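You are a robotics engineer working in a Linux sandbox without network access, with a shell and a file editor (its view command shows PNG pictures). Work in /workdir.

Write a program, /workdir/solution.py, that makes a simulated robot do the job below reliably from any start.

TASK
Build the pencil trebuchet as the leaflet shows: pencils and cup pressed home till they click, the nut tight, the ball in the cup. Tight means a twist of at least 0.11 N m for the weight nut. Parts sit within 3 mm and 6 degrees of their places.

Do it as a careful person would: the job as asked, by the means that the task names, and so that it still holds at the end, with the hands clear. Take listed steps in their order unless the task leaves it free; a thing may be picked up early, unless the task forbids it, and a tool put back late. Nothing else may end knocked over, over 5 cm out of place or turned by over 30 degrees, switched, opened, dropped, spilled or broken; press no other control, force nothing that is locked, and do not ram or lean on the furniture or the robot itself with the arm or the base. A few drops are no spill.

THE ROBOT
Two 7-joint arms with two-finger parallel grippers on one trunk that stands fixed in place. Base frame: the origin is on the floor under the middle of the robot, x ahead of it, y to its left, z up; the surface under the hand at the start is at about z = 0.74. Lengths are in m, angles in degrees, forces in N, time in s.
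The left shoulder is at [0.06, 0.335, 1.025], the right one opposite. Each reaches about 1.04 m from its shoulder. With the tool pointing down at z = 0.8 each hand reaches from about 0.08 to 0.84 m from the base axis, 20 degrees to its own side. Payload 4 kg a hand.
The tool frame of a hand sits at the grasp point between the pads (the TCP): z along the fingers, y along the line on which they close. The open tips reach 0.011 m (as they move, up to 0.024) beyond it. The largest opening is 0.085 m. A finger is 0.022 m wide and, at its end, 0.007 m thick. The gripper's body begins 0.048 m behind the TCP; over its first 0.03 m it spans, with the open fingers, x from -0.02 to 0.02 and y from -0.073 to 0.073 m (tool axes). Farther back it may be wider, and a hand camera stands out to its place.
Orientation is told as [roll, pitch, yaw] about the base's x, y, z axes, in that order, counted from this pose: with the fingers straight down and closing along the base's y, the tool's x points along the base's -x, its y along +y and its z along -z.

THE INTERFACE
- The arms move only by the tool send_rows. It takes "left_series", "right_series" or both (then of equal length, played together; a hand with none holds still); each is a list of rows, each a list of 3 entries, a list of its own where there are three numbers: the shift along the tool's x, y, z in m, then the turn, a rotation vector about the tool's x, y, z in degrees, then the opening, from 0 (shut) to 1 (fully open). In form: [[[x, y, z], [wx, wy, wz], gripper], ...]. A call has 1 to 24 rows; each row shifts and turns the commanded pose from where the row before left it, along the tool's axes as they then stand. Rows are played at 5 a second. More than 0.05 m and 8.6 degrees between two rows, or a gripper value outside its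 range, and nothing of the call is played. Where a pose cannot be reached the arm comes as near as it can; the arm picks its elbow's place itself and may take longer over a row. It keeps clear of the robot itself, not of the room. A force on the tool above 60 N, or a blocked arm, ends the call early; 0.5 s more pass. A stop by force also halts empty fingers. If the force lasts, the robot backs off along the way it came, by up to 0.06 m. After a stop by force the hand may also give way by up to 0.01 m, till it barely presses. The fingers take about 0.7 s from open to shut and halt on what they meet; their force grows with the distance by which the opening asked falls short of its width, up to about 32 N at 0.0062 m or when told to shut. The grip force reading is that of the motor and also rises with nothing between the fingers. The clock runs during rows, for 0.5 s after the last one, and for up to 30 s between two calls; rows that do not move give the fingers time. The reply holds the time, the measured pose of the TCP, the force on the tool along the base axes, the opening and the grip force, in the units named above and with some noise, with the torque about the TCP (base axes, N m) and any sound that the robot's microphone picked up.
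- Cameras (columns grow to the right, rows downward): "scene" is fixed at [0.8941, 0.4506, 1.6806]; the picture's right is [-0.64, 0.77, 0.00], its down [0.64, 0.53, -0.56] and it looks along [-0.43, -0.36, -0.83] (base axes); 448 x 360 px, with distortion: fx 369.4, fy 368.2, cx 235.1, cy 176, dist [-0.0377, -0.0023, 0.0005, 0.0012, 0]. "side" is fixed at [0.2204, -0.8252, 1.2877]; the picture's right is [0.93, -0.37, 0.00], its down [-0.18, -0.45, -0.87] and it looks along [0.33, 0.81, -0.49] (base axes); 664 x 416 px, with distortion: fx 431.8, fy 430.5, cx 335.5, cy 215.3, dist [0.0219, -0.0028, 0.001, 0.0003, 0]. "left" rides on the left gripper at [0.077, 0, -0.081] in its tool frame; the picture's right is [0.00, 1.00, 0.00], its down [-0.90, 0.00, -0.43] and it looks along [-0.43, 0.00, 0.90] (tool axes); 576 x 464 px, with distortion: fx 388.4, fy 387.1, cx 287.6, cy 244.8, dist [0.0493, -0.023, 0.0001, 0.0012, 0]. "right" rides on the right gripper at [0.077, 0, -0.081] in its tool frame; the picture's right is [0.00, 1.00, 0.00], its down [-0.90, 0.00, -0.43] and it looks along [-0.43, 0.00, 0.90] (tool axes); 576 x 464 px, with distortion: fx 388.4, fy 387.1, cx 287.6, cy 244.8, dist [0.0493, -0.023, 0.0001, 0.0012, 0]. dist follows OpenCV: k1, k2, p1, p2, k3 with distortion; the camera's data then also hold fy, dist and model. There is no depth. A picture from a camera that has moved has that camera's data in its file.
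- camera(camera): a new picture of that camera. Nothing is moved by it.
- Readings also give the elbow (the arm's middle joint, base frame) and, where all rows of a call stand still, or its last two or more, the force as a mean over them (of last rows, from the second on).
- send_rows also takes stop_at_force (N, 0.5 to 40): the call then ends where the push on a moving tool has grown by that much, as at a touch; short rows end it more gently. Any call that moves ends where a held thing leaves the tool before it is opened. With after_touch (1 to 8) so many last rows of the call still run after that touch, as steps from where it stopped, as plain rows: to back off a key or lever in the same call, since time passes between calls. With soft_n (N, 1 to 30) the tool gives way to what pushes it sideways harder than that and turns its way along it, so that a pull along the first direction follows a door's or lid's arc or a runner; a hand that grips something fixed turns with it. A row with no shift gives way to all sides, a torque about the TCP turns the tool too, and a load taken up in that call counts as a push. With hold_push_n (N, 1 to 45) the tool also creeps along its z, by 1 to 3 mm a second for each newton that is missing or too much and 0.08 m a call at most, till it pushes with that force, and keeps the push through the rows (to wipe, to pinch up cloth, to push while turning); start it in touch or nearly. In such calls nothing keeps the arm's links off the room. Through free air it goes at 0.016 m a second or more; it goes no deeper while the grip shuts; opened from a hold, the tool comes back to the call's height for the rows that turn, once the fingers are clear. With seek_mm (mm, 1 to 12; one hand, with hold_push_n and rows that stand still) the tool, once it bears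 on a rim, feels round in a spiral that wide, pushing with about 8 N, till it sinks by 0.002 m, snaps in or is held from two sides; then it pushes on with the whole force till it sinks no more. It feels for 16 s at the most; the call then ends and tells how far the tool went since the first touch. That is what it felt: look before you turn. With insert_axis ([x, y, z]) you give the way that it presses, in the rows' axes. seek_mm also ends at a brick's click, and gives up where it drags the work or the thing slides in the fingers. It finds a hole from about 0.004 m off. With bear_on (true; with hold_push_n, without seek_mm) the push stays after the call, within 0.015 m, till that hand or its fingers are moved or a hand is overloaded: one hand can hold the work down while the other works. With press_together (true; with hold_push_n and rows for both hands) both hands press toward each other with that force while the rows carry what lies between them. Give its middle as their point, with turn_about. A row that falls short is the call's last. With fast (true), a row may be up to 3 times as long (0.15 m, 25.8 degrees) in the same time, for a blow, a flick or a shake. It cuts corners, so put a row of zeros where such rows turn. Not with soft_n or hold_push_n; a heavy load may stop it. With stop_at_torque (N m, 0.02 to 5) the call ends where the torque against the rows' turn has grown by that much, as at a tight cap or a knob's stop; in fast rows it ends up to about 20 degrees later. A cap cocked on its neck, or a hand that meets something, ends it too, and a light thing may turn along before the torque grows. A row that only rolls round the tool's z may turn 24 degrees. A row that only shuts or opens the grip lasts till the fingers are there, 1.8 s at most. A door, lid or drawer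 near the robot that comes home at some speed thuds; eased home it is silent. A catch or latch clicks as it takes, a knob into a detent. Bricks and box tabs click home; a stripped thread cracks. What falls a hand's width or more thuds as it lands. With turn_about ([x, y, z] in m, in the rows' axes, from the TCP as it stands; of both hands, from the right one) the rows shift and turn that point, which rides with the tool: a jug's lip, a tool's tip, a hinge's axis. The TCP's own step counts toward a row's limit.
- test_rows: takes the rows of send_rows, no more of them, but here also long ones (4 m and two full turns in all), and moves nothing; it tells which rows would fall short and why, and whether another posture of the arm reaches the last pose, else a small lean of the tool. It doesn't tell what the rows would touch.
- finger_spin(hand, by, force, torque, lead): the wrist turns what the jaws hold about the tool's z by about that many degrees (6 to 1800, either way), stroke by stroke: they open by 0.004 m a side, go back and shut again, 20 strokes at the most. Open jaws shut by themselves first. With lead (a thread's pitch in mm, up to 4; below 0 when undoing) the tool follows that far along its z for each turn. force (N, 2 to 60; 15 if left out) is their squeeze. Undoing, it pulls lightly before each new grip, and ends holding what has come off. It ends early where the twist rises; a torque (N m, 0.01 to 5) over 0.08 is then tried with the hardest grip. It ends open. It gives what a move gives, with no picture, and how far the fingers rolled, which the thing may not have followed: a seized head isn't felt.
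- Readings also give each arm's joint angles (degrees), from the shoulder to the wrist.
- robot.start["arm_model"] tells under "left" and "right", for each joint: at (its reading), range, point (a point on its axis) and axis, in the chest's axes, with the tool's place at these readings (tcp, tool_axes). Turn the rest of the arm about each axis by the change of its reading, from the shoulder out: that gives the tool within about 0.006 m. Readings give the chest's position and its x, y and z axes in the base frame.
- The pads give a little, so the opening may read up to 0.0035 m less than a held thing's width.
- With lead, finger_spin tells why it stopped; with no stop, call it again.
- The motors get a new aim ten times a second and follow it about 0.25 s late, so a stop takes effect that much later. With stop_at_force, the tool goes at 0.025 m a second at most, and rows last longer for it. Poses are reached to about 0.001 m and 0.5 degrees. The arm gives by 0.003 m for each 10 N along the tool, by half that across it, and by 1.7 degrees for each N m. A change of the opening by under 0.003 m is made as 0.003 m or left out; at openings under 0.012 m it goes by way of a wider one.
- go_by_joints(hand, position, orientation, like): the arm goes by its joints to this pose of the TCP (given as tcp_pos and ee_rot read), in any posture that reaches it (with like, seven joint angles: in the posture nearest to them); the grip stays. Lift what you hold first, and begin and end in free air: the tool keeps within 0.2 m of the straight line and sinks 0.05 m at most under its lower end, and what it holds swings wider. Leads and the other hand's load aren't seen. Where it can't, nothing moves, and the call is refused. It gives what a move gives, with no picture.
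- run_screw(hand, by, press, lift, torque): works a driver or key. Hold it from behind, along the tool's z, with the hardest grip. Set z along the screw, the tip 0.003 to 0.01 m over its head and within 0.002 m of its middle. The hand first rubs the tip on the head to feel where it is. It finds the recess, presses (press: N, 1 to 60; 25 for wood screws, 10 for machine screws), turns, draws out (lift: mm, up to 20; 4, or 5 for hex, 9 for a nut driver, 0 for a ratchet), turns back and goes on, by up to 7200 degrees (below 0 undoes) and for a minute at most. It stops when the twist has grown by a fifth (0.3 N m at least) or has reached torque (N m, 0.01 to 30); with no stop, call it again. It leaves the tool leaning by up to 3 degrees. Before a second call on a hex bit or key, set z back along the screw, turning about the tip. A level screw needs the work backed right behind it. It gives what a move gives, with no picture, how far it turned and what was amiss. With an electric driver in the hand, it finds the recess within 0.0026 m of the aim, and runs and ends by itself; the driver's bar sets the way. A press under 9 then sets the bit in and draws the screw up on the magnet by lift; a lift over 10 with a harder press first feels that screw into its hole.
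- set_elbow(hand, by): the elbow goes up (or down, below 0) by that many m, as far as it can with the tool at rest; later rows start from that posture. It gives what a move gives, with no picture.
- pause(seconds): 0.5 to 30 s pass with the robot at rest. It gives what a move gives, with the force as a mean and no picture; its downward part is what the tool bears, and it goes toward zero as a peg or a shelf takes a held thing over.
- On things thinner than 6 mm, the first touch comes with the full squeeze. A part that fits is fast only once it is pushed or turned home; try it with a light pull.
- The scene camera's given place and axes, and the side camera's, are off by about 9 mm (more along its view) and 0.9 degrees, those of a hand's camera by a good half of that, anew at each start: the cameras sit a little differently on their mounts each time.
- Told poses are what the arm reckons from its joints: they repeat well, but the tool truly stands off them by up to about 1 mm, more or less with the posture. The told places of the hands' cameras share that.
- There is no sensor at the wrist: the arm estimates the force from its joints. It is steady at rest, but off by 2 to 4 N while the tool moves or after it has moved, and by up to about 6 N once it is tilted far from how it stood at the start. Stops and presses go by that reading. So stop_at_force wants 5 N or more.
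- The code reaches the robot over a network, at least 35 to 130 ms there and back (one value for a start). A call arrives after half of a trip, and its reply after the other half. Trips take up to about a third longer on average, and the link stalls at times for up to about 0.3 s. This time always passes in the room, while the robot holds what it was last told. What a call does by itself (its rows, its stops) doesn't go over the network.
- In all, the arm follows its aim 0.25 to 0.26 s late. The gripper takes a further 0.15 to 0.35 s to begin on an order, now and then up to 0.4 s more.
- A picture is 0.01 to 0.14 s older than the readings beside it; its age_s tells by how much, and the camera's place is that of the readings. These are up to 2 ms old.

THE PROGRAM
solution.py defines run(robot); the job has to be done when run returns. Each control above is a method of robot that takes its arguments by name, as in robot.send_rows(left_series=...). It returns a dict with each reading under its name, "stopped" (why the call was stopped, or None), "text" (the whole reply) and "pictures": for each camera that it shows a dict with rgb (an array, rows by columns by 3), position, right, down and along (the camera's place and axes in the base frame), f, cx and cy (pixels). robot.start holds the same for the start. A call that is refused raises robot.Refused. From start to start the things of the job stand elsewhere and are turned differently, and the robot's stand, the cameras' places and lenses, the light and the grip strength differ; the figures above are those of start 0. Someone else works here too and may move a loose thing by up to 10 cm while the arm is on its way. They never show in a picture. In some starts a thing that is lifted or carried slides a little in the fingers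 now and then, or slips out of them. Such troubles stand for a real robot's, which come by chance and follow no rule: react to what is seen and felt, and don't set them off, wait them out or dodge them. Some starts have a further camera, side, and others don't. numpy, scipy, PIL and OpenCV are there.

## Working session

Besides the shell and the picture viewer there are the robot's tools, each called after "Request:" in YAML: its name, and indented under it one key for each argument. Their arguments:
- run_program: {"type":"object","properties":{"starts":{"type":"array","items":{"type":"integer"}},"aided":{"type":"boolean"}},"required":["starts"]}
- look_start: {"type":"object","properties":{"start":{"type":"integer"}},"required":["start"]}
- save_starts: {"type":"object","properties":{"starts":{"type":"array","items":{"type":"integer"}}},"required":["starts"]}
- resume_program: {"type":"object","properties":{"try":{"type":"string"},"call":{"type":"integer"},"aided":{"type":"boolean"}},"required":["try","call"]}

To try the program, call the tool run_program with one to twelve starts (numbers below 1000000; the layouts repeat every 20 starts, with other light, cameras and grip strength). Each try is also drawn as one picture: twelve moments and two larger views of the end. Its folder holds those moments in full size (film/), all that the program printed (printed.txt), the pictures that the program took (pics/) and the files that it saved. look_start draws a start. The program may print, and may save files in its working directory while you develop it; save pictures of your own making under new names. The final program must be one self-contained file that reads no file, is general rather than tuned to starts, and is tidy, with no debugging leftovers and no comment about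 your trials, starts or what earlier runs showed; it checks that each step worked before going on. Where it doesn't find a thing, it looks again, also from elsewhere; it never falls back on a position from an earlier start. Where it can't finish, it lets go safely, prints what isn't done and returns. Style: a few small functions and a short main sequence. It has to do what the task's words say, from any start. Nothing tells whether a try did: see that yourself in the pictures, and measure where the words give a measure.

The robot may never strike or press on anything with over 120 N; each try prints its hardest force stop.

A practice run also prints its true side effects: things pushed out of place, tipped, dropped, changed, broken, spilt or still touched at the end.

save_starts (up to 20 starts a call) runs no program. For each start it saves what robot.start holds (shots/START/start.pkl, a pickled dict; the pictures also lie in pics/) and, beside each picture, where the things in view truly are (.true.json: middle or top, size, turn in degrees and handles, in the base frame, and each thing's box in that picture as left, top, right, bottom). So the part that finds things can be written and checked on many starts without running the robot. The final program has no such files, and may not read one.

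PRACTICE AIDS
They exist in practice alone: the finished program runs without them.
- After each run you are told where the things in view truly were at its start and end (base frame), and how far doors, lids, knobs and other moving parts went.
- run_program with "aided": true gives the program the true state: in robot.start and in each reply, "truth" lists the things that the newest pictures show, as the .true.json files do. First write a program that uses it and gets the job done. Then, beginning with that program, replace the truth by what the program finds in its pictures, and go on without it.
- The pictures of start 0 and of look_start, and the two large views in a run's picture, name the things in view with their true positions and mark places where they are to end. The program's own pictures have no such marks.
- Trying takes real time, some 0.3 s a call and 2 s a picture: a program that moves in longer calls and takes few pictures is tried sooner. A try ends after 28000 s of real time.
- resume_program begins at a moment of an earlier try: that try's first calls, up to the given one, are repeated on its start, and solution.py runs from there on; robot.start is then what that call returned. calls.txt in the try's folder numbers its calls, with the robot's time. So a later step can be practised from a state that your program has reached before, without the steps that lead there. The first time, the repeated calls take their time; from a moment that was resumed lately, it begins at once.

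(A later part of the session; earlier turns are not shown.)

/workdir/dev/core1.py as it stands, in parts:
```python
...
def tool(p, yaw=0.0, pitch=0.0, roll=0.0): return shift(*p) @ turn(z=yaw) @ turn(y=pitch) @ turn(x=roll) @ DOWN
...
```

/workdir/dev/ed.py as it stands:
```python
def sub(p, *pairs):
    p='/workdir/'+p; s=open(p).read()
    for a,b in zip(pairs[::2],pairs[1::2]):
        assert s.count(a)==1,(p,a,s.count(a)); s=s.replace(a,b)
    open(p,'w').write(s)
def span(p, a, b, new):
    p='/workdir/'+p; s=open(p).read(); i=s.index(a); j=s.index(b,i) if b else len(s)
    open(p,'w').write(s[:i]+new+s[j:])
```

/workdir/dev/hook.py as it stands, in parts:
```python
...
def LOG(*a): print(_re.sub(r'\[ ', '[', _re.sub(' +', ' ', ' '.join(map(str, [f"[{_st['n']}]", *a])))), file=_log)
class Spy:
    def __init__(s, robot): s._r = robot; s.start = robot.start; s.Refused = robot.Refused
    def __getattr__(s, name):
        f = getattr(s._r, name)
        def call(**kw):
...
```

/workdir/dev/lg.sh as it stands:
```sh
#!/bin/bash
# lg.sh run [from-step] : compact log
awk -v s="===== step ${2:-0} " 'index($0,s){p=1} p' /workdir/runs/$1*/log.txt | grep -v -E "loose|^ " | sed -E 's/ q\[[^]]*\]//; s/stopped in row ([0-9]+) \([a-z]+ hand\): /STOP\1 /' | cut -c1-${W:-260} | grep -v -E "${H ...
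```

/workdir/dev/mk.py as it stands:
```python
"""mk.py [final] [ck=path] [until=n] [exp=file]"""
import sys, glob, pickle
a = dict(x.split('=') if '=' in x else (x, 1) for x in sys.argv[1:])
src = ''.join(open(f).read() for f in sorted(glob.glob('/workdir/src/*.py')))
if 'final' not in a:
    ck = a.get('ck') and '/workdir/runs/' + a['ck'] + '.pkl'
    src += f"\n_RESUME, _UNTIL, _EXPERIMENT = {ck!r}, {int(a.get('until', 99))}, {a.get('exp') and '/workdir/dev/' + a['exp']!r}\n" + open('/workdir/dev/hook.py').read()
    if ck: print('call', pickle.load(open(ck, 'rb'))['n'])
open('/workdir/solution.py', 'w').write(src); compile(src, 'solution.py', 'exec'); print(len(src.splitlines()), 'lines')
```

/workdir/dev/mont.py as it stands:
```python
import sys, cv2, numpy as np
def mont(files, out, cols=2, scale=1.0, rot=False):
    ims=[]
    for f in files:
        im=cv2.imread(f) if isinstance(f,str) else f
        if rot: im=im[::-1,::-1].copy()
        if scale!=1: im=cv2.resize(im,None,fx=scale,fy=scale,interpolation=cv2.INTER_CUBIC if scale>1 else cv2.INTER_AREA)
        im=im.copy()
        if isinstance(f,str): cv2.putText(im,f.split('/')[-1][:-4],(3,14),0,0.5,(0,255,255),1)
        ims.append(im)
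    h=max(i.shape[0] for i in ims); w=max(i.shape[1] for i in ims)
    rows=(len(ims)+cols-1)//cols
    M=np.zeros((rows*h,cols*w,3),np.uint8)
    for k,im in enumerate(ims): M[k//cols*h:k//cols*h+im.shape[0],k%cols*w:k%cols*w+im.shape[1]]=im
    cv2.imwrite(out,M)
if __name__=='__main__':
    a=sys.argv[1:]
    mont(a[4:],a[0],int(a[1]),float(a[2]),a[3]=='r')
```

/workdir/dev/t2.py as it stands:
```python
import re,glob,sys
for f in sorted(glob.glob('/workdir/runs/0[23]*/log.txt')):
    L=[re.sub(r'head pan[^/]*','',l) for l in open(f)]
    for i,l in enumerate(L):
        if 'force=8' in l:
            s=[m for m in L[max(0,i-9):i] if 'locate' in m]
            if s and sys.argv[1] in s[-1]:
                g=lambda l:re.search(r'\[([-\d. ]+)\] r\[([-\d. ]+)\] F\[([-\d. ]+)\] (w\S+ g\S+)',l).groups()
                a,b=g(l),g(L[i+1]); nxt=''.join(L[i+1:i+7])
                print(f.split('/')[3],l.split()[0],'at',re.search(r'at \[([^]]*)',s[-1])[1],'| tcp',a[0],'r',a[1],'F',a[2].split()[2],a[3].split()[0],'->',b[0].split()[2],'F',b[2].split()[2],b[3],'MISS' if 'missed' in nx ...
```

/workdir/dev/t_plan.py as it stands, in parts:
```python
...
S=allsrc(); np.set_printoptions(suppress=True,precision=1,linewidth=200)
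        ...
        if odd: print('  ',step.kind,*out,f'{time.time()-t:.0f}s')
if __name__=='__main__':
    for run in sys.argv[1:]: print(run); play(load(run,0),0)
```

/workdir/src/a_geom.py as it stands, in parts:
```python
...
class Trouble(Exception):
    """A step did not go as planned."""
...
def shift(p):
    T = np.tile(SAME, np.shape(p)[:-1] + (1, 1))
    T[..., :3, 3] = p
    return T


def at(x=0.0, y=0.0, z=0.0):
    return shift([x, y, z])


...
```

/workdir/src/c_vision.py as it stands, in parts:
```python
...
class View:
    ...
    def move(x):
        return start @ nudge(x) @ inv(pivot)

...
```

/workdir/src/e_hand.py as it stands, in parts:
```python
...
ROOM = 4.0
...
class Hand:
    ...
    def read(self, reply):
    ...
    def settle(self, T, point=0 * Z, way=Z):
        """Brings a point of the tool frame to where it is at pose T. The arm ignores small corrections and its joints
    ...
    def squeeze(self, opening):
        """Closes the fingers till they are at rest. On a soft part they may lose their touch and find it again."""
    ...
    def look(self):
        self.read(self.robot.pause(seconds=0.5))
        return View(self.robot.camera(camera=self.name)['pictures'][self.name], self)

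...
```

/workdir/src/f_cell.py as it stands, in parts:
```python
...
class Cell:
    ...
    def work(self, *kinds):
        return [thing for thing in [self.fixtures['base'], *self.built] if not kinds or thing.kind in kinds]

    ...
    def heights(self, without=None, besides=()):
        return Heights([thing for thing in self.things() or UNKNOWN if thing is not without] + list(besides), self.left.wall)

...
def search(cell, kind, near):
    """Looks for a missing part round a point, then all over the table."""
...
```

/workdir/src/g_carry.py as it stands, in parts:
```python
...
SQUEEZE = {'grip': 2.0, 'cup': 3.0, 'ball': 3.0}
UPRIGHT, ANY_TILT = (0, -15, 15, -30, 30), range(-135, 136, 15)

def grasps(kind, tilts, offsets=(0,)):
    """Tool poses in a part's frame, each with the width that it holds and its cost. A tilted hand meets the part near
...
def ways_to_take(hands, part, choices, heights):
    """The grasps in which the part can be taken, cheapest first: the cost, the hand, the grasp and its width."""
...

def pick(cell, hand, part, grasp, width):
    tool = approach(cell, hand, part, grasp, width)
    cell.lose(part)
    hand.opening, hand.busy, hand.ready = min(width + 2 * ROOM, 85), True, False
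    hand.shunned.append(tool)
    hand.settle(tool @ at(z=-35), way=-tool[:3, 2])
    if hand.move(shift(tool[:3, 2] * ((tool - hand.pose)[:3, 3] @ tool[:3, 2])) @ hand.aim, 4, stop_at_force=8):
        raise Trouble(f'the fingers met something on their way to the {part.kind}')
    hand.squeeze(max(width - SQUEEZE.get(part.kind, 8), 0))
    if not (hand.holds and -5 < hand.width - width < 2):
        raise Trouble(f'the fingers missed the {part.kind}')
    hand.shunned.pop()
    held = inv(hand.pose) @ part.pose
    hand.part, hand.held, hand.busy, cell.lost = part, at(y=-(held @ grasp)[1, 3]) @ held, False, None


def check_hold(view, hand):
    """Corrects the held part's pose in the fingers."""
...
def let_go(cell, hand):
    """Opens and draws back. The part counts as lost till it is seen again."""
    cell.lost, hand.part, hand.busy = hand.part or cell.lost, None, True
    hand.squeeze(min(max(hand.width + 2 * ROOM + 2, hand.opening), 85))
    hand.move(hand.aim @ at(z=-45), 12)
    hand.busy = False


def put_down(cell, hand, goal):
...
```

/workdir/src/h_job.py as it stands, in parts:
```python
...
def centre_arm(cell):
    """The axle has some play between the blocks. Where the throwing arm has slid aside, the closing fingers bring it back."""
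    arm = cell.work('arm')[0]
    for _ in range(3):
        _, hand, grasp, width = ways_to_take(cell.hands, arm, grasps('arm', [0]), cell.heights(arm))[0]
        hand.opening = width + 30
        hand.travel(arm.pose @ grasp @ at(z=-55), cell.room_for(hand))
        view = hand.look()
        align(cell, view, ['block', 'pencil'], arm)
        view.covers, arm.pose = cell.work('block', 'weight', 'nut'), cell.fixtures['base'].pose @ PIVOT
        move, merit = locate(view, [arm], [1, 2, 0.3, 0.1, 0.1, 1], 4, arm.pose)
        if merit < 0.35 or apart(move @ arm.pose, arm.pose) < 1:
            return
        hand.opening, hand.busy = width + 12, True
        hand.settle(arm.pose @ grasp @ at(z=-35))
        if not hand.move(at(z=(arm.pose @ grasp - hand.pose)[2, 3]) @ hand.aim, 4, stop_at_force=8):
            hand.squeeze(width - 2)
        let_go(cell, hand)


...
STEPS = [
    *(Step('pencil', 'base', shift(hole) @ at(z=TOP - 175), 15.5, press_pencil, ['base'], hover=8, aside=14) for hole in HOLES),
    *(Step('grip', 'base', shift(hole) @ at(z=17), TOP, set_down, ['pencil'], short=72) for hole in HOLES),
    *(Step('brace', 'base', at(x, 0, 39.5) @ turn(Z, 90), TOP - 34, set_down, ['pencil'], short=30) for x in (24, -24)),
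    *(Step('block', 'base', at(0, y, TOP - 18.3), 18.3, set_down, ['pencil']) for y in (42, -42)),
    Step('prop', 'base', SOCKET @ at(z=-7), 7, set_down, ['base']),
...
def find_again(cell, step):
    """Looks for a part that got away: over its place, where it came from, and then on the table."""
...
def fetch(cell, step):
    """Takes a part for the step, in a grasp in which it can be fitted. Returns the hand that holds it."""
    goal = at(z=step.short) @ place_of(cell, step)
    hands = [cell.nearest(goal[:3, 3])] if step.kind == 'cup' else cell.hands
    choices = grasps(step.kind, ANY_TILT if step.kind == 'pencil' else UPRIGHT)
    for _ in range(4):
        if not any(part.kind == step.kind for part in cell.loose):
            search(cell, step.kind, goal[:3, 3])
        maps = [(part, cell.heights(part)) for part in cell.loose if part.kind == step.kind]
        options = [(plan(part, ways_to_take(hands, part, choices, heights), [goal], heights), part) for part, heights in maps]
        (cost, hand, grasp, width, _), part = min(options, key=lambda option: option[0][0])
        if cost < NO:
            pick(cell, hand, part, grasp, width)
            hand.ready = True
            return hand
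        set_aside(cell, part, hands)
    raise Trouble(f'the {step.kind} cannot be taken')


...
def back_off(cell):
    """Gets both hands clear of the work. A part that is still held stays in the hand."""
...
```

```bash
cd /workdir/dev; python3 - <<'E'
from ed import *
sub('src/h_job.py',"grasps(step.kind, ANY_TILT if step.kind == 'pencil' else UPRIGHT)","grasps(step.kind, {'pencil': ANY_TILT, 'cup': (0, -15, 15)}.get(step.kind, (0, -15, 15, -30, 30)))",
"""        _, hand, grasp, width = ways_to_take(cell.hands, arm, grasps('arm', [0]), cell.heights(arm))[0]
        hand.opening = width + 30
""","""        hand.opening = width + 30
""","""    arm = cell.work('arm')[0]
    for _ in range(3):
""","""    arm = cell.work('arm')[0]
    ways = ways_to_take(cell.hands, arm, grasps('arm', (0, -15, 15)), cell.heights(arm))
    for _, hand, grasp, width in ways[:1] * 3:
""","hand.opening, hand.busy = width + 12, True","hand.opening, hand.busy = width + 2 * ROOM, True",
"hand.settle(arm.pose @ grasp @ at(z=-35))\n        if not hand.move(at(z=(arm.pose @ grasp - hand.pose)[2, 3]) @ hand.aim, 4, stop_at_force=8):\n            hand.squeeze(width - 2)\n        let_go(cell, hand)",
"reach_in(hand, arm.pose @ grasp)\n        hand.squeeze(width - 2)\n        let_go(cell, hand)")
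sub('src/g_carry.py',"UPRIGHT, ANY_TILT = (0, -15, 15, -30, 30), range","ANY_TILT = range",
"""    hand.settle(tool @ at(z=-35), way=-tool[:3, 2])
    if hand.move(shift(tool[:3, 2] * ((tool - hand.pose)[:3, 3] @ tool[:3, 2])) @ hand.aim, 4, stop_at_force=8):
        raise Trouble(f'the fingers met something on their way to the {part.kind}')
""","""    reach_in(hand, tool)
""","def pick(cell",'''def reach_in(hand, tool):
    hand.settle(tool @ at(z=-35), way=-tool[:3, 2])
    if hand.move(shift(tool[:3, 2] * ((tool - hand.pose)[:3, 3] @ tool[:3, 2])) @ hand.aim, 4, stop_at_force=8):
        raise Trouble('the fingers met something on their way in')


def pick(cell''')
sub('dev/t_plan.py',"if __name__","""    arm=cell.work('arm')[0]; w=S.ways_to_take(cell.hands,arm,S.grasps('arm',(0,-15,15)),cell.heights(arm)); print('   centre',[(round(c,1),h.name,g[:3,3].round().tolist()) for c,h,g,_ in w[:1]])
if __name__""")
E
python3 t_plan.py $(cd ../runs; ls -d 031_start{45,46} 027_start4[34]) | grep -E "centre|cup"; python3 mk.py
```

```text
   cup r2(0.0) >0(0.0)[400. -94.]t0 l0(0.0) >>0(0.0) 1s
   centre [(np.float64(0.9), 'right', [22.0, 0.0, 19.0])]
   cup r3(0.2) >0(0.0)[531. -48.]t0 l0(0.0) >>0(0.0) 1s
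   centre [(np.float64(0.9), 'left', [22.0, 0.0, 19.0])]
   cup r3(0.3) >0(0.0)[ 420. -127.]t0 l0(0.2) >>0(0.0) 0s
   centre [(np.float64(0.9), 'left', [22.0, 0.0, 19.0])]
   cup r13(0.0) >15(0.0)[423. -45.]t0 l0(0.0) >>0(0.0) 1s
   centre [(np.float64(0.9), 'left', [22.0, 0.0, 19.0])]
1489 lines
```

Request:
run_program:
  starts: [48,49,50,51,52,53]

```text
start 48: the program ran to its end; ended at 1370 s after 813 calls; force stops 0; side effects: none; picture: runs/032_start48/film.png
truly, at the start (base frame, m): trebuchet base middle [0.515, -0.021, 0.751], turned -87.0 degrees; pencil grip middle [0.545, 0.292, 0.766], turned 14.0 degrees; pencil grip middle [0.41, 0.101, 0.757], turned -106.0 degrees; pencil grip middle [0.641, -0.098, 0.757], turned -149.0 degrees; pencil grip middle [0.396, -0.079, 0.757], turned -51.0 degrees; cross brace middle [0.488, 0.278, 0.762], turned 0.0 degrees; bearing block middle [0.778, 0.213, 0.759], turned 3.0 degrees; cross brace middle [0.433, 0.278, 0.762], turned 0.0 degrees; bearing block middle [0.349, 0.058, 0.759], turned -87.0 degrees; red prop middle [0.61, -0.373, 0.835], turned -90.0 degrees; throwing arm middle [0.496, -0.243, 0.79], turned 0.0 degrees; steel weight middle [0.681, -0.17, 0.744], turned -91.0 degrees; steel weight middle [0.655, -0.239, 0.752], turned -120.0 degrees; steel weight middle [0.763, -0.318, 0.744], turned 33.0 degrees; cork ball middle [0.388, -0.141, 0.751], turned 124.0 degrees; green pencil middle [0.615, 0.326, 0.838], turned -90.0 degrees
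truly, at the end (base frame, m): trebuchet base middle [0.515, -0.021, 0.751], turned -87.0 degrees; pencil grip middle [0.559, -0.043, 0.779], turned -42.0 degrees; pencil grip middle [0.475, -0.048, 0.779], turned -113.0 degrees; pencil grip middle [0.472, 0.0, 0.779], turned -159.0 degrees; pencil grip middle [0.556, 0.005, 0.779], turned -47.0 degrees; cross brace middle [0.517, -0.046, 0.801], turned 93.0 degrees; bearing block middle [0.472, -0.024, 0.923], turned 94.0 degrees; cross brace middle [0.514, 0.003, 0.801], turned 93.0 degrees; bearing block middle [0.557, -0.018, 0.923], turned -86.0 degrees; red prop middle [0.519, -0.091, 0.841], turned -55.0 degrees; throwing arm middle [0.513, 0.013, 0.955], turned -86.0 degrees; steel weight middle [0.521, -0.091, 0.946], turned -70.0 degrees; steel weight middle [0.521, -0.091, 0.964], turned -103.0 degrees; steel weight middle [0.521, -0.091, 0.955], turned 52.0 degrees; cork ball middle [0.505, 0.125, 0.955], turned 132.0 degrees; green pencil middle [0.558, -0.043, 0.834], turned -132.0 degrees
Try 1 to fit the block: the left arm was held up.
Try 1 to fit the arm: the arm did not go in.
The trebuchet is built.
step 20 calls 813 t 1370.3 cpu 43

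start 49: the program ran to its end; ended at 1271 s after 738 calls; force stops 0; side effects: none; picture: runs/032_start49/film.png
truly, at the start (base frame, m): trebuchet base middle [0.42, -0.067, 0.751], turned -89.0 degrees; pencil grip middle [0.274, 0.193, 0.766], turned 147.0 degrees; pencil grip middle [0.58, 0.206, 0.757], turned -86.0 degrees; pencil grip middle [0.558, 0.058, 0.757], turned 117.0 degrees; pencil grip middle [0.355, 0.354, 0.757], turned 4.0 degrees; cross brace middle [0.388, 0.228, 0.762], turned 0.0 degrees; bearing block middle [0.528, 0.336, 0.759], turned -174.0 degrees; cross brace middle [0.333, 0.228, 0.762], turned 0.0 degrees; bearing block middle [0.254, -0.151, 0.759], turned 99.0 degrees; red prop middle [0.5, -0.418, 0.835], turned -93.0 degrees; throwing arm middle [0.393, -0.282, 0.79], turned -3.0 degrees; steel weight middle [0.57, -0.129, 0.744], turned 8.0 degrees; steel weight middle [0.304, -0.285, 0.753], turned 87.0 degrees; steel weight middle [0.519, -0.534, 0.744], turned 16.0 degrees; cork ball middle [0.445, -0.372, 0.76], turned 7.0 degrees; green pencil middle [0.515, 0.276, 0.838], turned -90.0 degrees
truly, at the end (base frame, m): trebuchet base middle [0.42, -0.067, 0.751], turned -89.0 degrees; pencil grip middle [0.463, -0.091, 0.779], turned 81.0 degrees; pencil grip middle [0.461, -0.043, 0.779], turned -169.0 degrees; pencil grip middle [0.377, -0.044, 0.779], turned 97.0 degrees; pencil grip middle [0.378, -0.092, 0.779], turned -77.0 degrees; cross brace middle [0.421, -0.091, 0.801], turned -89.0 degrees; bearing block middle [0.462, -0.066, 0.923], turned 92.0 degrees; cross brace middle [0.42, -0.043, 0.801], turned -89.0 degrees; bearing block middle [0.379, -0.068, 0.923], turned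 91.0 degrees; red prop middle [0.422, -0.137, 0.841], turned -58.0 degrees; throwing arm middle [0.42, -0.032, 0.955], turned -88.0 degrees; steel weight middle [0.423, -0.136, 0.946], turned 11.0 degrees; steel weight middle [0.423, -0.136, 0.964], turned 104.0 degrees; steel weight middle [0.423, -0.136, 0.955], turned 64.0 degrees; cork ball middle [0.417, 0.082, 0.955], turned 69.0 degrees; green pencil middle [0.462, -0.09, 0.834], turned -133.0 degrees
Try 1 to fit the prop: a part slipped in the fingers.
The trebuchet is built.
step 20 calls 738 t 1270.4 cpu 39

start 50: the program ran to its end; ended at 1507 s after 1085 calls; force stops 0; side effects: none; picture: runs/032_start50/film.png
truly, at the start (base frame, m): trebuchet base middle [0.565, 0.122, 0.751], turned -90.0 degrees; pencil grip middle [0.484, 0.55, 0.757], turned 131.0 degrees; pencil grip middle [0.512, 0.306, 0.766], turned 127.0 degrees; pencil grip middle [0.657, 0.586, 0.757], turned -137.0 degrees; pencil grip middle [0.729, 0.528, 0.757], turned -165.0 degrees; cross brace middle [0.538, 0.428, 0.762], turned 0.0 degrees; bearing block middle [0.59, 0.261, 0.76], turned 1.0 degrees; cross brace middle [0.483, 0.428, 0.762], turned 0.0 degrees; bearing block middle [0.39, 0.102, 0.759], turned 129.0 degrees; red prop middle [0.652, -0.229, 0.835], turned -92.0 degrees; throwing arm middle [0.543, -0.095, 0.79], turned -2.0 degrees; steel weight middle [0.51, -0.145, 0.753], turned 101.0 degrees; steel weight middle [0.684, -0.119, 0.753], turned 87.0 degrees; steel weight middle [0.795, -0.258, 0.744], turned -140.0 degrees; cork ball middle [0.737, -0.243, 0.751], turned -137.0 degrees; green pencil middle [0.665, 0.476, 0.838], turned -90.0 degrees
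truly, at the end (base frame, m): trebuchet base middle [0.565, 0.122, 0.751], turned -90.0 degrees; pencil grip middle [0.523, 0.098, 0.779], turned 63.0 degrees; pencil grip middle [0.523, 0.146, 0.779], turned 164.0 degrees; pencil grip middle [0.607, 0.147, 0.779], turned 116.0 degrees; pencil grip middle [0.607, 0.098, 0.779], turned 122.0 degrees; cross brace middle [0.565, 0.146, 0.801], turned 90.0 degrees; bearing block middle [0.522, 0.123, 0.923], turned -90.0 degrees; cross brace middle [0.566, 0.098, 0.801], turned 90.0 degrees; bearing block middle [0.607, 0.122, 0.922], turned 89.0 degrees; red prop middle [0.566, 0.052, 0.841], turned -60.0 degrees; throwing arm middle [0.563, 0.156, 0.955], turned -91.0 degrees; steel weight middle [0.561, 0.053, 0.964], turned 116.0 degrees; steel weight middle [0.561, 0.052, 0.946], turned 101.0 degrees; steel weight middle [0.561, 0.052, 0.955], turned -115.0 degrees; cork ball middle [0.737, -0.243, 0.751], turned -137.0 degrees; green pencil middle [0.607, 0.098, 0.834], turned -120.0 degrees
Try 1 to fit the weight: the fingers missed the weight.
Try 1 to fit the weight: a part slipped in the fingers.
Try 1 to fit the nut: the nut is not where it was.
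Try 2 to fit the nut: the nut sits badly in the fingers.
Try 3 to fit the nut: the nut sits badly in the fingers.
Try 4 to fit the nut: the nut is not where it was.
Try 5 to fit the nut: a nut is not to be found.
Try 6 to fit the nut: the nut needs another grasp.
Try 7 to fit the nut: the nut is not where it was.
Try 8 to fit the nut: the nut did not go in.
Try 9 to fit the nut: the nut did not go in.
Try 10 to fit the nut: the nut needs another grasp.
Try 11 to fit the nut: the nut did not go in.
Try 12 to fit the nut: the nut did not go in.
Not done: fit the nut, fit the cup, fit the ball, centre the arm.
step 17 calls 1085 t 1507.3 cpu 57

start 51: the program ran to its end; ended at 1199 s after 888 calls; force stops 0; side effects: none; picture: runs/032_start51/film.png
truly, at the start (base frame, m): trebuchet base middle [0.53, -0.007, 0.751], turned -89.0 degrees; pencil grip middle [0.59, 0.148, 0.766], turned -9.0 degrees; pencil grip middle [0.403, 0.006, 0.757], turned 6.0 degrees; pencil grip middle [0.675, 0.169, 0.748], turned -99.0 degrees; pencil grip middle [0.644, 0.244, 0.766], turned 22.0 degrees; cross brace middle [0.488, 0.278, 0.762], turned 0.0 degrees; bearing block middle [0.397, 0.061, 0.759], turned -4.0 degrees; cross brace middle [0.433, 0.278, 0.762], turned 0.0 degrees; bearing block middle [0.377, -0.091, 0.759], turned 120.0 degrees; red prop middle [0.598, -0.382, 0.835], turned -90.0 degrees; throwing arm middle [0.484, -0.252, 0.79], turned 0.0 degrees; steel weight middle [0.434, -0.214, 0.753], turned 44.0 degrees; steel weight middle [0.745, -0.428, 0.744], turned 54.0 degrees; steel weight middle [0.369, -0.246, 0.753], turned 27.0 degrees; cork ball middle [0.482, -0.471, 0.751], turned 142.0 degrees; green pencil middle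 [0.615, 0.326, 0.838], turned -90.0 degrees
truly, at the end (base frame, m): trebuchet base middle [0.53, -0.007, 0.751], turned -89.0 degrees; pencil grip middle [0.572, 0.018, 0.779], turned 0.0 degrees; pencil grip middle [0.488, 0.016, 0.779], turned 25.0 degrees; pencil grip middle [0.489, -0.031, 0.779], turned 77.0 degrees; pencil grip middle [0.573, -0.03, 0.779], turned 22.0 degrees; cross brace middle [0.531, -0.031, 0.801], turned 92.0 degrees; bearing block middle [0.488, -0.008, 0.923], turned -89.0 degrees; cross brace middle [0.53, 0.017, 0.801], turned 92.0 degrees; bearing block middle [0.572, -0.006, 0.922], turned 91.0 degrees; red prop middle [0.532, -0.077, 0.841], turned -58.0 degrees; throwing arm middle [0.529, 0.027, 0.955], turned -89.0 degrees; steel weight middle [0.616, -0.174, 0.744], turned 9.0 degrees; steel weight middle [0.531, -0.078, 0.955], turned 89.0 degrees; steel weight middle [0.531, -0.077, 0.946], turned 44.0 degrees; cork ball middle [0.482, -0.471, 0.751], turned 142.0 degrees; green pencil middle [0.573, -0.03, 0.834], turned -119.0 degrees
Try 1 to fit the grip: the grip is not where it was.
Try 2 to fit the grip: the grip needs another grasp.
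Try 1 to fit the weight: a part slipped in the fingers.
Try 1 to fit the weight: a part slipped in the fingers.
Try 1 to fit the weight: the weight is not where it was.
Try 2 to fit the weight: the weight is not in its place.
Try 3 to fit the weight: the fingers missed the weight.
Try 4 to fit the weight: the fingers missed the weight.
Try 5 to fit the weight: the fingers missed the weight.
Try 6 to fit the weight: the fingers missed the weight.
Try 7 to fit the weight: the fingers missed the weight.
Try 8 to fit the weight: the fingers missed the weight.
Try 9 to fit the weight: the fingers missed the weight.
Try 10 to fit the weight: the weight is not where it was.
Try 11 to fit the weight: the fingers missed the weight.
Try 12 to fit the weight: the fingers missed the weight.
Not done: fit the weight, fit the nut, fit the cup, fit the ball, centre the arm.
step 16 calls 888 t 1199.1 cpu 50

start 52: the program ran to its end; ended at 1323 s after 761 calls; force stops 0; side effects: none; picture: runs/032_start52/film.png
truly, at the start (base frame, m): trebuchet base middle [0.501, -0.065, 0.751], turned -85.0 degrees; pencil grip middle [0.583, 0.235, 0.766], turned 178.0 degrees; pencil grip middle [0.339, 0.055, 0.757], turned -145.0 degrees; pencil grip middle [0.468, 0.339, 0.757], turned 58.0 degrees; pencil grip middle [0.785, 0.167, 0.757], turned -166.0 degrees; cross brace middle [0.488, 0.228, 0.762], turned 0.0 degrees; bearing block middle [0.532, 0.374, 0.759], turned 124.0 degrees; cross brace middle [0.433, 0.228, 0.762], turned 0.0 degrees; bearing block middle [0.345, -0.021, 0.759], turned 112.0 degrees; red prop middle [0.615, -0.423, 0.835], turned -92.0 degrees; throwing arm middle [0.505, -0.29, 0.79], turned -2.0 degrees; steel weight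 middle [0.654, -0.3, 0.753], turned 179.0 degrees; steel weight middle [0.627, -0.237, 0.751], turned 139.0 degrees; steel weight middle [0.347, -0.107, 0.744], turned 65.0 degrees; cork ball middle [0.32, -0.464, 0.751], turned -57.0 degrees; green pencil middle [0.615, 0.276, 0.838], turned -90.0 degrees
truly, at the end (base frame, m): trebuchet base middle [0.501, -0.065, 0.751], turned -85.0 degrees; pencil grip middle [0.457, -0.045, 0.779], turned 140.0 degrees; pencil grip middle [0.541, -0.037, 0.779], turned -133.0 degrees; pencil grip middle [0.461, -0.092, 0.779], turned -4.0 degrees; pencil grip middle [0.546, -0.085, 0.779], turned 161.0 degrees; cross brace middle [0.504, -0.088, 0.801], turned -85.0 degrees; bearing block middle [0.459, -0.069, 0.923], turned 96.0 degrees; cross brace middle [0.499, -0.041, 0.801], turned 96.0 degrees; bearing block middle [0.543, -0.061, 0.923], turned 96.0 degrees; red prop middle [0.508, -0.134, 0.841], turned -55.0 degrees; throwing arm middle [0.499, -0.031, 0.955], turned -84.0 degrees; steel weight middle [0.51, -0.134, 0.946], turned -165.0 degrees; steel weight middle [0.51, -0.134, 0.955], turned 127.0 degrees; steel weight middle [0.51, -0.134, 0.964], turned 26.0 degrees; cork ball middle [0.487, 0.084, 0.955], turned -36.0 degrees; green pencil middle [0.545, -0.085, 0.834], turned -129.0 degrees
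The trebuchet is built.
step 20 calls 761 t 1322.8 cpu 40

start 53: the program ran to its end; ended at 1330 s after 792 calls; force stops 0; side effects: none; picture: runs/032_start53/film.png
truly, at the start (base frame, m): trebuchet base middle [0.507, 0.09, 0.751], turned -88.0 degrees; pencil grip middle [0.637, 0.158, 0.757], turned 44.0 degrees; pencil grip middle [0.414, 0.253, 0.766], turned -95.0 degrees; pencil grip middle [0.404, 0.291, 0.766], turned 156.0 degrees; pencil grip middle [0.469, 0.293, 0.766], turned -46.0 degrees; cross brace middle [0.488, 0.378, 0.762], turned 0.0 degrees; bearing block middle [0.366, 0.191, 0.759], turned 143.0 degrees; cross brace middle [0.433, 0.378, 0.762], turned 0.0 degrees; bearing block middle [0.385, 0.01, 0.759], turned -86.0 degrees; red prop middle [0.61, -0.273, 0.835], turned -90.0 degrees; throwing arm middle [0.496, -0.143, 0.79], turned 0.0 degrees; steel weight middle [0.632, 0.099, 0.744], turned 122.0 degrees; steel weight middle [0.449, -0.335, 0.744], turned -5.0 degrees; steel weight middle [0.495, -0.426, 0.744], turned 172.0 degrees; cork ball middle [0.719, -0.25, 0.751], turned -137.0 degrees; green pencil middle [0.615, 0.426, 0.838], turned -90.0 degrees
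truly, at the end (base frame, m): trebuchet base middle [0.507, 0.09, 0.751], turned -88.0 degrees; pencil grip middle [0.548, 0.115, 0.779], turned 57.0 degrees; pencil grip middle [0.465, 0.064, 0.779], turned -111.0 degrees; pencil grip middle [0.55, 0.066, 0.779], turned 172.0 degrees; pencil grip middle [0.464, 0.112, 0.779], turned -20.0 degrees; cross brace middle [0.508, 0.066, 0.801], turned 91.0 degrees; bearing block middle [0.464, 0.088, 0.923], turned 92.0 degrees; cross brace middle [0.506, 0.114, 0.801], turned 92.0 degrees; bearing block middle [0.548, 0.091, 0.923], turned -88.0 degrees; red prop middle [0.509, 0.02, 0.841], turned -60.0 degrees; throwing arm middle [0.507, 0.124, 0.956], turned -88.0 degrees; steel weight middle [0.51, 0.02, 0.964], turned 109.0 degrees; steel weight middle [0.51, 0.02, 0.955], turned 26.0 degrees; steel weight middle [0.51, 0.02, 0.946], turned -141.0 degrees; cork ball middle [0.505, 0.238, 0.955], turned -119.0 degrees; green pencil middle [0.549, 0.067, 0.834], turned -133.0 degrees
The trebuchet is built.
step 20 calls 792 t 1329.9 cpu 43
```

```bash
cd /workdir/dev; python3 t2.py weight | grep ^032 | sed 's/032_start//; s/ r / r/' | cut -c1-150; HIDE=xxx W=170 ./lg.sh 032_start51 14 | grep -B3 -E "TROUBLE a part slipped" | grep -v "^--" | head -14
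```

```text
48 [553] at 680.7 -169.5 744.5 | tcp 680.3 -169.8 765.  r-0.2 -0.1 -150.7 F -0.1 w41.3 -> 765.1 F -0.1 w33.6 g42.1 
48 [580] at 762.7 -318.5 744.5 | tcp 761.6 -318.2 764.9 r-0.1 -0.1 -75.8 F -1.1 w41.6 -> 765.3 F -1.2 w32.5 g41.9 
48 [604] at 654.2 -239.4 751.2 | tcp 663.2 -239.2 772.2 r1. -12.6 -180.  F 0.3 w41.6 -> 772.5 F 0.3 w33.9 g41.8 
49 [536] at 569.5 -128.9 744.5 | tcp 569.7 -129.2 764.7 r0.1 0. -150.2 F -1.6 w42.2 -> 764.8 F -1.4 w34.0 g41.2 
49 [559] at 519.4 -533.6 744.5 | tcp 519.7 -533.9 764.3 r0. 0. -150.4 F -1.7 w42.2 -> 764.3 F -1.3 w34.0 g40.3 
49 [583] at 303.5 -284.1 753.5 | tcp 303.9 -283.4 775.1 r-0.2 -15.3 -165.2 F -2. w41.4 -> 775.6 F -2.7 w32.6 g40.8 
50 [550] at 509.7 -145. 753.5 | tcp 510.4 -145.1 773.7 r0. 0. -75.1 F 1.3 w41.2 -> 773.8 F 1.8 w25.2 g0.0 MISS
50 [572] at 683.3 -118.8 753.5 | tcp 683.3 -118.8 773.9 r0.2 -0.1 -150.1 F -0.2 w41.2 -> 774.6 F -0.4 w33.9 g34.8 
50 [598] at 484.3 -207.2 753.5 | tcp 484.6 -208.6 775.9 r0.2 -14.8 90.3 F 1.7 w42.0 -> 776. F 2. w32.5 g25.3 slip
50 [623] at 794.3 -257.7 744.5 | tcp 792.8 -257.1 766.3 r0.1 15. -180.  F 1.7 w41.2 -> 766.7 F 1.6 w32.5 g26.7 
50 [655] at 539.3 -98.5 753.5 | tcp 539.5 -98.7 776.7 r-0.3 0. 90.  F 1.9 w42.0 -> 776.9 F 1.8 w33.6 g35.0 
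51 [577] at 434.3 -213.1 753.5 | tcp 433.6 -212.8 773.2 r0.2 -0.1 -75.  F 0.1 w41.1 -> 773.5 F 0.2 w33.7 g21.9 slip
51 [603] at 369.4 -245.1 753.5 | tcp 369.3 -244.9 773.6 r-0.2 0. -150.2 F -0.1 w42.0 -> 773.8 F -0.2 w32.8 g22.1 
51 [630] at 745.5 -427.8 744.5 | tcp 745.7 -427.7 764.1 r0.1 0. 135.  F 0.6 w41.1 -> 764.4 F 0.5 w33.7 g22.1 slip
51 [654] at 714.5 -382.1 744.5 | tcp 714.4 -382.1 768.  r0. 0.1 120.3 F 0. w42.0 -> 768.1 F -0.1 w33.7 g21.3 
51 [689] at 444.8 -198.6 745.5 | tcp 445.2 -192.3 771.7 r-5.2 -21.5 -73.7 F 1.1 w41.7 -> 772. F 1. w33.2 g22.2 
51 [719] at 530.4 -76.4 961.4 | tcp 531.4 -77.9 984.4 r1.8 -2.2 121.5 F 0.3 w42.0 -> 984.4 F 0.2 w26.0 g0.1 MISS
51 [740] at 531.7 -76.3 961.7 | tcp 532.5 -77.1 984.9 r-2.6 -1.5 -163.2 F 1.2 w42.0 -> 984.9 F 1.3 w25.7 g0.0 MISS
51 [758] at 532.4 -70.8 966.  | tcp 532.2 -72.1 987.  r-1.9 2.4 -88.5 F 1.8 w42.0 -> 987. F 1.7 w25.7 g0.1 MISS
51 [774] at 528. -72.7 966.  | tcp 529.6 -73.6 985.1 r-1.2 2.7 -58.6 F 1. w41.7 -> 985. F 1.1 w25.7 g0.0 MISS
51 [790] at 529. -74.7 961.9 | tcp 529.9 -75.2 985.2 r0.4 2.2 -28.5 F 1.4 w41.7 -> 985.2 F 1.5 w25.7 g0.1 MISS
51 [807] at 530.3 -81.1 965.8 | tcp 531.3 -80.8 986.  r2. 0.8 91.9 F 0.8 w41.7 -> 986. F 0.8 w25.7 g0.0 MISS
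51 [828] at 530.6 -77.5 961.7 | tcp 532. -78. 983.5 r0.7 -2.9 151.7 F 0.6 w41.7 -> 983.8 F 1.6 w26.0 g0.2 MISS
51 [857] at 532.1 -77.6 963.  | tcp 531.3 -77. 987.4 r-0.3 12.2 151.  F -2.2 w41.1 -> 987.5 F -2.2 w25.2 g0.1 MISS
51 [881] at 531.7 -77.5 961.9 | tcp 532. -77.3 986.5 r0.5 11. 121.4 F -0.8 w41.1 -> 986.6 F -0.9 w25.2 g0.1 MISS
52 [509] at 654.5 -299.5 753.5 | tcp 654.1 -298.6 773.6 r-0.2 -0.3 -149.  F 0.4 w41.1 -> 773.8 F 0.8 w32.5 g21.3 
52 [536] at 627.4 -237.4 750.8 | tcp 627.1 -230.6 771.4 r0.5 7.3 89.7 F -1.1 w42.0 -> 772.7 F -1.4 w33.7 g26.7 
52 [564] at 346.6 -106.4 744.5 | tcp 345.6 -106.1 767.2 r-0.1 0.5 0.3 F -0.2 w41.7 -> 767.2 F -0.4 w33.2 g26.3 
53 [511] at 495.1 -427. 744.5 | tcp 495.2 -426.8 764.7 r0.1 0.2 -150.6 F 0.6 w41.2 -> 764.9 F 0.6 w32.4 g25.8 
53 [536] at 449.3 -335.7 744.5 | tcp 449.3 -335.5 763.9 r-0.3 -0.2 90.  F 1.3 w41.6 -> 764.1 F 1.3 w33.6 g33.0 
53 [562] at 632.1 98.9 744.5 | tcp 631.7 99.1 765.2 r0. 0.1 165.1 F 2.3 w41.2 -> 765.1 F 1.8 w33.2 g33.5 
[578] send r1 [433.6 -212.8 773.5] r[0.3 -0.1 -75. ] F[1.1 1.9 0.2] w33.7 g21.9 | 
[579] send r1 [433.6 -212.8 773.5] r[0.3 -0.1 -75. ] F[1. 1.8 0.2] w33.7 g22.0 | 
[581] send r16 [462.7 -172.6 876.9] r[0.3 -0.2 -70.3] F[1.4 0.8 -0.1] w24.8 g0.0 | STOP7 the held thing left the tool; the commanded pose is now the measured one
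[581] TROUBLE a part slipped in the fingers
[582] send r1 [462.9 -172.8 876.5] r[0.2 -0.1 -70.4] F[1.2 0.8 -0.4] w24.8 g0.0 | 
[582] TROUBLE a part slipped in the fingers
[583] send r1 [462.8 -172.8 876.4] r[0.2 -0.1 -70.4] F[1.3 0.8 -0.4] w24.8 g0.1 | 
[583] TROUBLE a part slipped in the fingers
[584] send r1 [462.7 -172.8 876.2] r[0.2 -0.1 -70.4] F[1.2 0.8 -0.4] w24.8 g0.0 | 
[584] TROUBLE a part slipped in the fingers
[585] send r1 [462.7 -172.8 876.3] r[0.2 -0.1 -70.4] F[1.2 0.7 -0.4] w24.8 g0.1 | 
[585] TROUBLE a part slipped in the fingers
[586] send r1 [462.7 -172.8 876.3] r[0.2 -0.1 -70.4] F[1.3 0.7 -0.4] w24.8 g0.1 | 
[586] TROUBLE a part slipped in the fingers
```

```bash
cd /workdir/dev; cat > t5.py <<'E'
import re,glob,sys
for f in sorted(sum((glob.glob(f'/workdir/runs/{a}*/log.txt') for a in sys.argv[1:]),[])):
    L=[re.sub(r'head pan[^/]*','',l) for l in open(f)]; kind=''; out=[]
    for i,l in enumerate(L):
        if '===== step' in l: kind=re.search(r'step \S+ (?:fit the )?(\w+)',l)[1]
        m=re.search(r'follow \S+ (\w+) 1 merit (\S+) at .* d \[([^]]*)\] rot \[([^]]*)',l)
        if m and float(m[3].split()[2])<-1.7: out.append(f'{l.split()[0]}{m[1]} slid {m[3].split()[2]} m{m[2]}')
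        m=re.search(r'send [lr](\d+) .*?\[([-\d. ]+)\] r.*(w\S+ g\S+).*row (\d+).*left the tool',l)
        if m and int(m[1])>1:
            p=[re.search(r'send .*?\[([-\d. ]+)\] r.*(w\S+ g\S+)',k) for k in L[:i] if ' send ' in k][-1]
            out.append(f'{l.split()[0]}{kind} OUT row {m[4]}/{m[1]} from z{p[1].split()[2]} {p[2]} at z{m[2].split()[2]}')
    print(f.split('/')[3],'; '.join(out))
E
python3 t5.py 027 031 032
```

```text
027_start41 
027_start42 [233]grip slid -2.1 m0.67
027_start43 
027_start44 
031_start45 
031_start46 [561]weight OUT row 13/19 from z775. w33.3 g23.7 at z951.; [586]weight OUT row 3/21 from z768.6 w33.9 g24.4 at z782.3; [670]weight OUT row 7/19 from z773.5 w34.3 g27.5 at z863.8; [701]weight OUT row 3/16 from z784. w33.9 g24.1 at z803.9; [730]weight OUT row 6/16 from z784.1 w32.9 g18.2 at z856.9
031_start47 
031_start61 [286]grip slid -1.9 m0.68
031_start62 [270]grip OUT row 7/20 from z784.7 w14.9 g2.8 at z839.8
031_start63 [285]grip OUT row 3/14 from z793.8 w14.5 g3.7 at z820.
032_start48 [362]brace slid -1.8 m0.79; [450]block slid -1.8 m0.60; [532]arm slid -4.6 m0.71
032_start49 [412]block slid -3.8 m0.80; [464]prop OUT row 7/15 from z923.7 w17.8 g42.0 at z965.3; [491]prop slid -3.7 m0.56
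032_start50 [602]weight OUT row 9/15 from z776. w32.5 g26.1 at z938.3
032_start51 [229]pencil slid -2.6 m0.76; [581]weight OUT row 7/16 from z773.5 w33.7 g22.0 at z876.9; [634]weight OUT row 7/23 from z764.9 w33.7 g21.4 at z836.3; [695]weight slid -6.2 m0.31
032_start52 
032_start53 
```

```bash
cd /workdir/dev; cat > e5.py <<'E'
def experiment(cell):
    step=STEPS[14]
    for k in range(10):
      try:
        if cell.lost: find_again(cell,step)
        hand=fetch(cell,step); part=hand.part
        if k%2: hand.squeeze(0)
        LOG('EXP',k,'width',hand.width)
        low=hand.aim
        hand.move(at(z=25)@low,5); check_hold(hand.look(),hand)
        hand.read(hand.robot.pause(seconds=8)); check_hold(hand.look(),hand)
        for _ in range(2):
            hand.move(at(z=200)@low,35); hand.move(at(z=25)@low,35)
        check_hold(hand.look(),hand)
        put_down(cell,hand,part.origin)
      except Trouble as e: back_off(cell)
E
python3 mk.py ck=032_start51/ck14 exp=e5.py
```

```text
call 566
1489 lines
```

Request:
resume_program:
  try: "032_start51"
  call: 566

```text
start 51: the program ran to its end; ended at 1219 s after 326 calls; force stops 0; side effects: none; picture: runs/033_start51/film.png
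truly, at the start (base frame, m): trebuchet base middle [0.53, -0.007, 0.751], turned -89.0 degrees; pencil grip middle [0.59, 0.148, 0.766], turned -9.0 degrees; pencil grip middle [0.403, 0.006, 0.757], turned 6.0 degrees; pencil grip middle [0.675, 0.169, 0.748], turned -99.0 degrees; pencil grip middle [0.644, 0.244, 0.766], turned 22.0 degrees; cross brace middle [0.488, 0.278, 0.762], turned 0.0 degrees; bearing block middle [0.397, 0.061, 0.759], turned -4.0 degrees; cross brace middle [0.433, 0.278, 0.762], turned 0.0 degrees; bearing block middle [0.377, -0.091, 0.759], turned 120.0 degrees; red prop middle [0.598, -0.382, 0.835], turned -90.0 degrees; throwing arm middle [0.484, -0.252, 0.79], turned 0.0 degrees; steel weight middle [0.434, -0.214, 0.753], turned 44.0 degrees; steel weight middle [0.745, -0.428, 0.744], turned 54.0 degrees; steel weight middle [0.369, -0.246, 0.753], turned 27.0 degrees; cork ball middle [0.482, -0.471, 0.751], turned 142.0 degrees; green pencil middle [0.615, 0.326, 0.838], turned -90.0 degrees
truly, at the end (base frame, m): trebuchet base middle [0.53, -0.007, 0.751], turned -89.0 degrees; pencil grip middle [0.572, 0.018, 0.779], turned 0.0 degrees; pencil grip middle [0.488, 0.016, 0.779], turned 25.0 degrees; pencil grip middle [0.489, -0.031, 0.779], turned 77.0 degrees; pencil grip middle [0.573, -0.03, 0.779], turned 22.0 degrees; cross brace middle [0.531, -0.031, 0.801], turned 92.0 degrees; bearing block middle [0.488, -0.008, 0.923], turned -88.0 degrees; cross brace middle [0.53, 0.017, 0.801], turned 92.0 degrees; bearing block middle [0.573, -0.006, 0.923], turned 91.0 degrees; red prop middle [0.532, -0.077, 0.841], turned -58.0 degrees; throwing arm middle [0.529, 0.027, 0.955], turned -89.0 degrees; steel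 weight middle [0.421, -0.22, 0.753], turned 34.0 degrees; steel weight middle [0.746, -0.428, 0.744], turned 54.0 degrees; steel weight middle [0.368, -0.244, 0.753], turned 35.0 degrees; cork ball middle [0.482, -0.471, 0.751], turned 142.0 degrees; green pencil middle [0.573, -0.03, 0.834], turned -119.0 degrees
step None calls 892 t 1218.7 cpu 11
```

```bash
cd /workdir/dev; grep -E "EXP|follow|left the tool|force=8" ../runs/033_start51/log.txt | sed -E 's/follow \S+ weight 1 merit//; s/at \[[^]]*\]//; s/ r\[[^]]*\] F\[[^]]*\]//; s/stopped in//; s/\(right hand.*//' | cut -c1-110; grep -A1 "force=8" ../runs/033_start51/log.txt | grep -o "w3.*g[0-9.]*" | tr '\n' ' ';  grep -B1 "EXP" ../runs/033_start51/log.txt | grep -o "w3.*g[0-9.]*" | tr '\n' ' '
```

```text
[576] send r9 force=8 [434.2 -213.2 773. ] w41.1 g0.1 | 
[578] EXP 0 width 33.7
[581]  0.72  d [0.1 0.1 -0.3] rot [-1. -0.2 -0. ]
[584]  0.72  d [0. 0. -0.] rot [-0.1 0. -0. ]
[585] send r5 [433.4 -213.1 922.9] w24.8 g0.0 |  row 4 
[597]  0.70  d [1.9 0.5 -0.2] rot [-0.1 0. -0. ]
[603] send r9 force=8 [435.5 -212.8 773.4] w42.0 g0.1 | 
[606] EXP 1 width 33.2
[609]  0.72  d [0. -0. 0.1] rot [-0.4 -0.1 -0. ]
[612]  0.71  d [0. -0. -0.] rot [-0.1 0. -0. ]
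[618]  0.71  d [0. -0. 0.] rot [-0.1 0. -0. ]
[622] send r4 [436.3 -212.8 804.3] w22.4 g0.1 |  row 4 
[634]  0.71  d [0.4 -0.4 -0.1] rot [-0. -0. -0.]
[643] send r9 force=8 [436.5 -213.6 773.4] w41.1 g0.1 | 
[645] EXP 2 width 32.5
[648]  0.71  d [0.2 -0.4 -0.2] rot [-1.1 -0.3 -0. ]
[651]  0.71  d [0. 0. 0.] rot [-0.2 -0. -0. ]
[657]  0.74  d [-0. -0. 0.] rot [-0.1 -0. -0. ]
[674] send r9 force=8 [436.1 -213.9 774.5] w42.0 g0.0 | 
[677] EXP 3 width 32.5
[680]  0.71  d [0.1 0. 0.2] rot [-0.6 -0.2 -0. ]
[683]  0.69  d [0. -0. -0.] rot [-0.1 -0. -0. ]
[689]  0.71  d [-0. -0. 0.] rot [-0.1 -0. -0. ]
[706] send r9 force=8 [435.7 -214. 774.4] w41.7 g0.0 | 
[708] EXP 4 width 32.5
[711]  0.69  d [0.1 -0. 0.1] rot [-0.5 -0.2 -0. ]
[714]  0.68  d [0. -0. -0.] rot [-0.1 -0.1 -0. ]
[720]  0.69  d [-0. -0. 0.1] rot [-0. 0. -0.]
[738] send r9 force=8 [436.1 -213.3 774.2] w42.0 g0.1 | 
[741] EXP 5 width 32.5
[744]  0.72  d [0.1 0. -0.2] rot [-0.7 -0.1 0. ]
[747]  0.72  d [0. -0. -0.] rot [-0.1 0. 0. ]
[748] send r5 [436.3 -213.4 933. ] w21.3 g1.9 |  row 4 
[760]  0.23  d [-2.2 -1.4 0.6] rot [-0. -0. -0.]
[770] send r9 force=8 [369.3 -245.2 774.3] w41.7 g0.1 | 
[772] EXP 6 width 32.800000000000004
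[775]  0.74  d [0. -0.1 0.3] rot [0.3 -0.7 0. ]
[778]  0.77  d [0. -0. 0.] rot [-0. -0.1 -0. ]
[779] send r5 [369. -245.3 913.8] w25.7 g0.0 |  row 4 
[791]  0.74  d [-1.7 0.9 0. ] rot [0.1 -0.1 0. ]
[801] send r9 force=8 [745.8 -426.9 765. ] w41.7 g0.1 | 
[804] EXP 7 width 33.7
[807]  0.61  d [-0.3 0.3 -0.4] rot [1. 1. -0.]
[810]  0.63  d [0. -0. 0.] rot [0.1 0.1 -0. ]
[816]  0.64  d [0. -0. 0.1] rot [-0. -0. -0.]
[834] send r9 force=8 [367.5 -244.1 773.5] w41.7 g0.1 | 
[836] EXP 8 width 33.2
[839]  0.73  d [0.1 -0.1 -0. ] rot [0.5 -0.9 0. ]
[842]  0.75  d [0. -0. 0.] rot [-0. -0.1 0. ]
[848]  0.77  d [0. 0. -0.] rot [-0. -0.1 0. ]
[866] send r9 force=8 [367.4 -243.8 773.3] w41.7 g0.0 | 
[869] EXP 9 width 33.2
[872]  0.74  d [0.1 -0.1 0. ] rot [0.3 -0.7 0. ]
[875]  0.74  d [0. -0. 0.] rot [-0. -0.1 0. ]
[881]  0.77  d [0. 0. 0.] rot [-0. -0. 0.]
w33.7 g22.2 w33.2 g21.8 w32.5 g16.8 w32.5 g16.4 w32.5 g17.3 w32.5 g16.9 w32.8 g21.5 w33.7 g21.3 w33.2 g21.9 w33.2 g21.9 w33.7 g21.6 w33.2 g27.8 w32.5 g16.8 w32.5 g27.4 w32.5 g16.8 w32.5 g27.7 w32.8 g21.9 w33.7 g27.5 w33.2 g21.5 w33.2 g27.6 
```

```bash
cd /workdir/dev; HIDE=xxx W=150 ./lg.sh 032_start51 16 | sed -E 's/ r\[[^]]*\]//' | grep -v -E "send r[45] \[" | head -24; python3 - <<'E'
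import cv2,glob
from mont import mont
f=sorted(glob.glob('../runs/032_start51/o0[67]*.jpg')); f=[x for x in f if 670<=int(x[-10:-6])<=716]; print([x[-10:-6] for x in f])
mont([cv2.imread(x)[228:928,226:926] for x in f[:8]],'/tmp/m.png',4,0.5)
E
```

```text
[671] ===== step 16 fit the weight cpu 40
[673] send r18 [444.8 -203.6 824.1] F[1.8 1.7 0.5] w63.6 g0.2 | 
[675] locate 0675_r weight 1 merit 0.29 at [442.7 -184.8 744.5] d [0.3 6.6 0.1] rot [-1.4 0.1 0.2]
[675] locate 0675_r weight 1 merit 0.25 at [443.4 -185.1 744.5] d [0.8 -0.3 -0. ] rot [-0. -0. -0.1]
[675] TROUBLE the weight is not where it was
[677] send r21 [473.6 -194.4 856.9] F[1.2 2.6 0.4] w63.6 g0.1 | 
[678] set_ hand=right by=0.1 [473.8 -194.5 857.1] F[0.8 2.7 0.3] w63.6 g0.0 | right hand out of reach, approached as far as the ar
[680] follow 0680_r weight 1 merit 0.44 at [440.6 -192.2 744.8] d [-1.8 -0.8 0.4] rot [-0.2 0.1 -0.1]
[680] locate 0680_r weight 1 merit 0.50 at [440.6 -192.3 745. ] d [-0. -0.1 0.1] rot [-2.1 0.6 -0.1]
[682] send r14 [438.6 -167.7 823.5] F[1.2 1.8 0.3] w63.6 g0.1 | 
[684] locate 0684_r weight 1 merit 0.47 at [444.8 -198.6 745.5] d [4.2 -6.3 0.5] rot [-2.1 0.3 -0.1]
[689] send r9 force=8 [445.2 -192.3 771.7] F[0.6 0.6 1.1] w41.7 g0.0 | 
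[690] send r1 [445.7 -191.3 772. ] F[1.1 0.4 1. ] w33.2 g22.2 | 
[691] send r1 [445.7 -191.3 772. ] F[0.9 0.3 1. ] w33.2 g21.7 | 
[693] send r20 [530.2 -73.2 1040.6] F[0.8 0.9 0.8] w33.2 g21.9 | 
[695] follow 0695_r weight 1 merit 0.31 at [529.9 -77.2 1007.2] d [-0.3 -0.6 -6.2] rot [-0.3 0.1 -0. ]
[695] locate 0695_r arm 1 merit 0.75 at [529.9 27.3 956.3] d [-0. -0.5 0.1] rot [-0. 0. 0.1]
[698] send r8 force=6 [531.9 -72. 1003.6] F[1.6 3.1 5.2] w32.5 g19.8 | 
[699] send r8 force=6 [531.8 -72.7 992.7] F[0.8 2.5 -0.5] w32.5 g16.6 | 
[700] send r1 [531.8 -72.7 992.7] F[0.8 2.1 0. ] w42.8 g0.0 | heard: thud
[701] send r1 [531.8 -72.7 992.7] F[0.8 2.1 -0.1] w42.8 g0.1 | 
[704] locate 0704_r arm 1 merit 0.67 at [528. 27.3 956.2] d [-1.9 0.1 -0.1] rot [0. 0. 0.8]
[704] locate 0704_r weight 1 merit 0.18 at [531.5 -76.9 964.2] d [0.2 -0.1 0.1] rot [-0. -0. -0.]
[704] TROUBLE the weight is not in its place
['0671', '0675', '0680', '0684', '0695', '0704', '0708', '0712']
```

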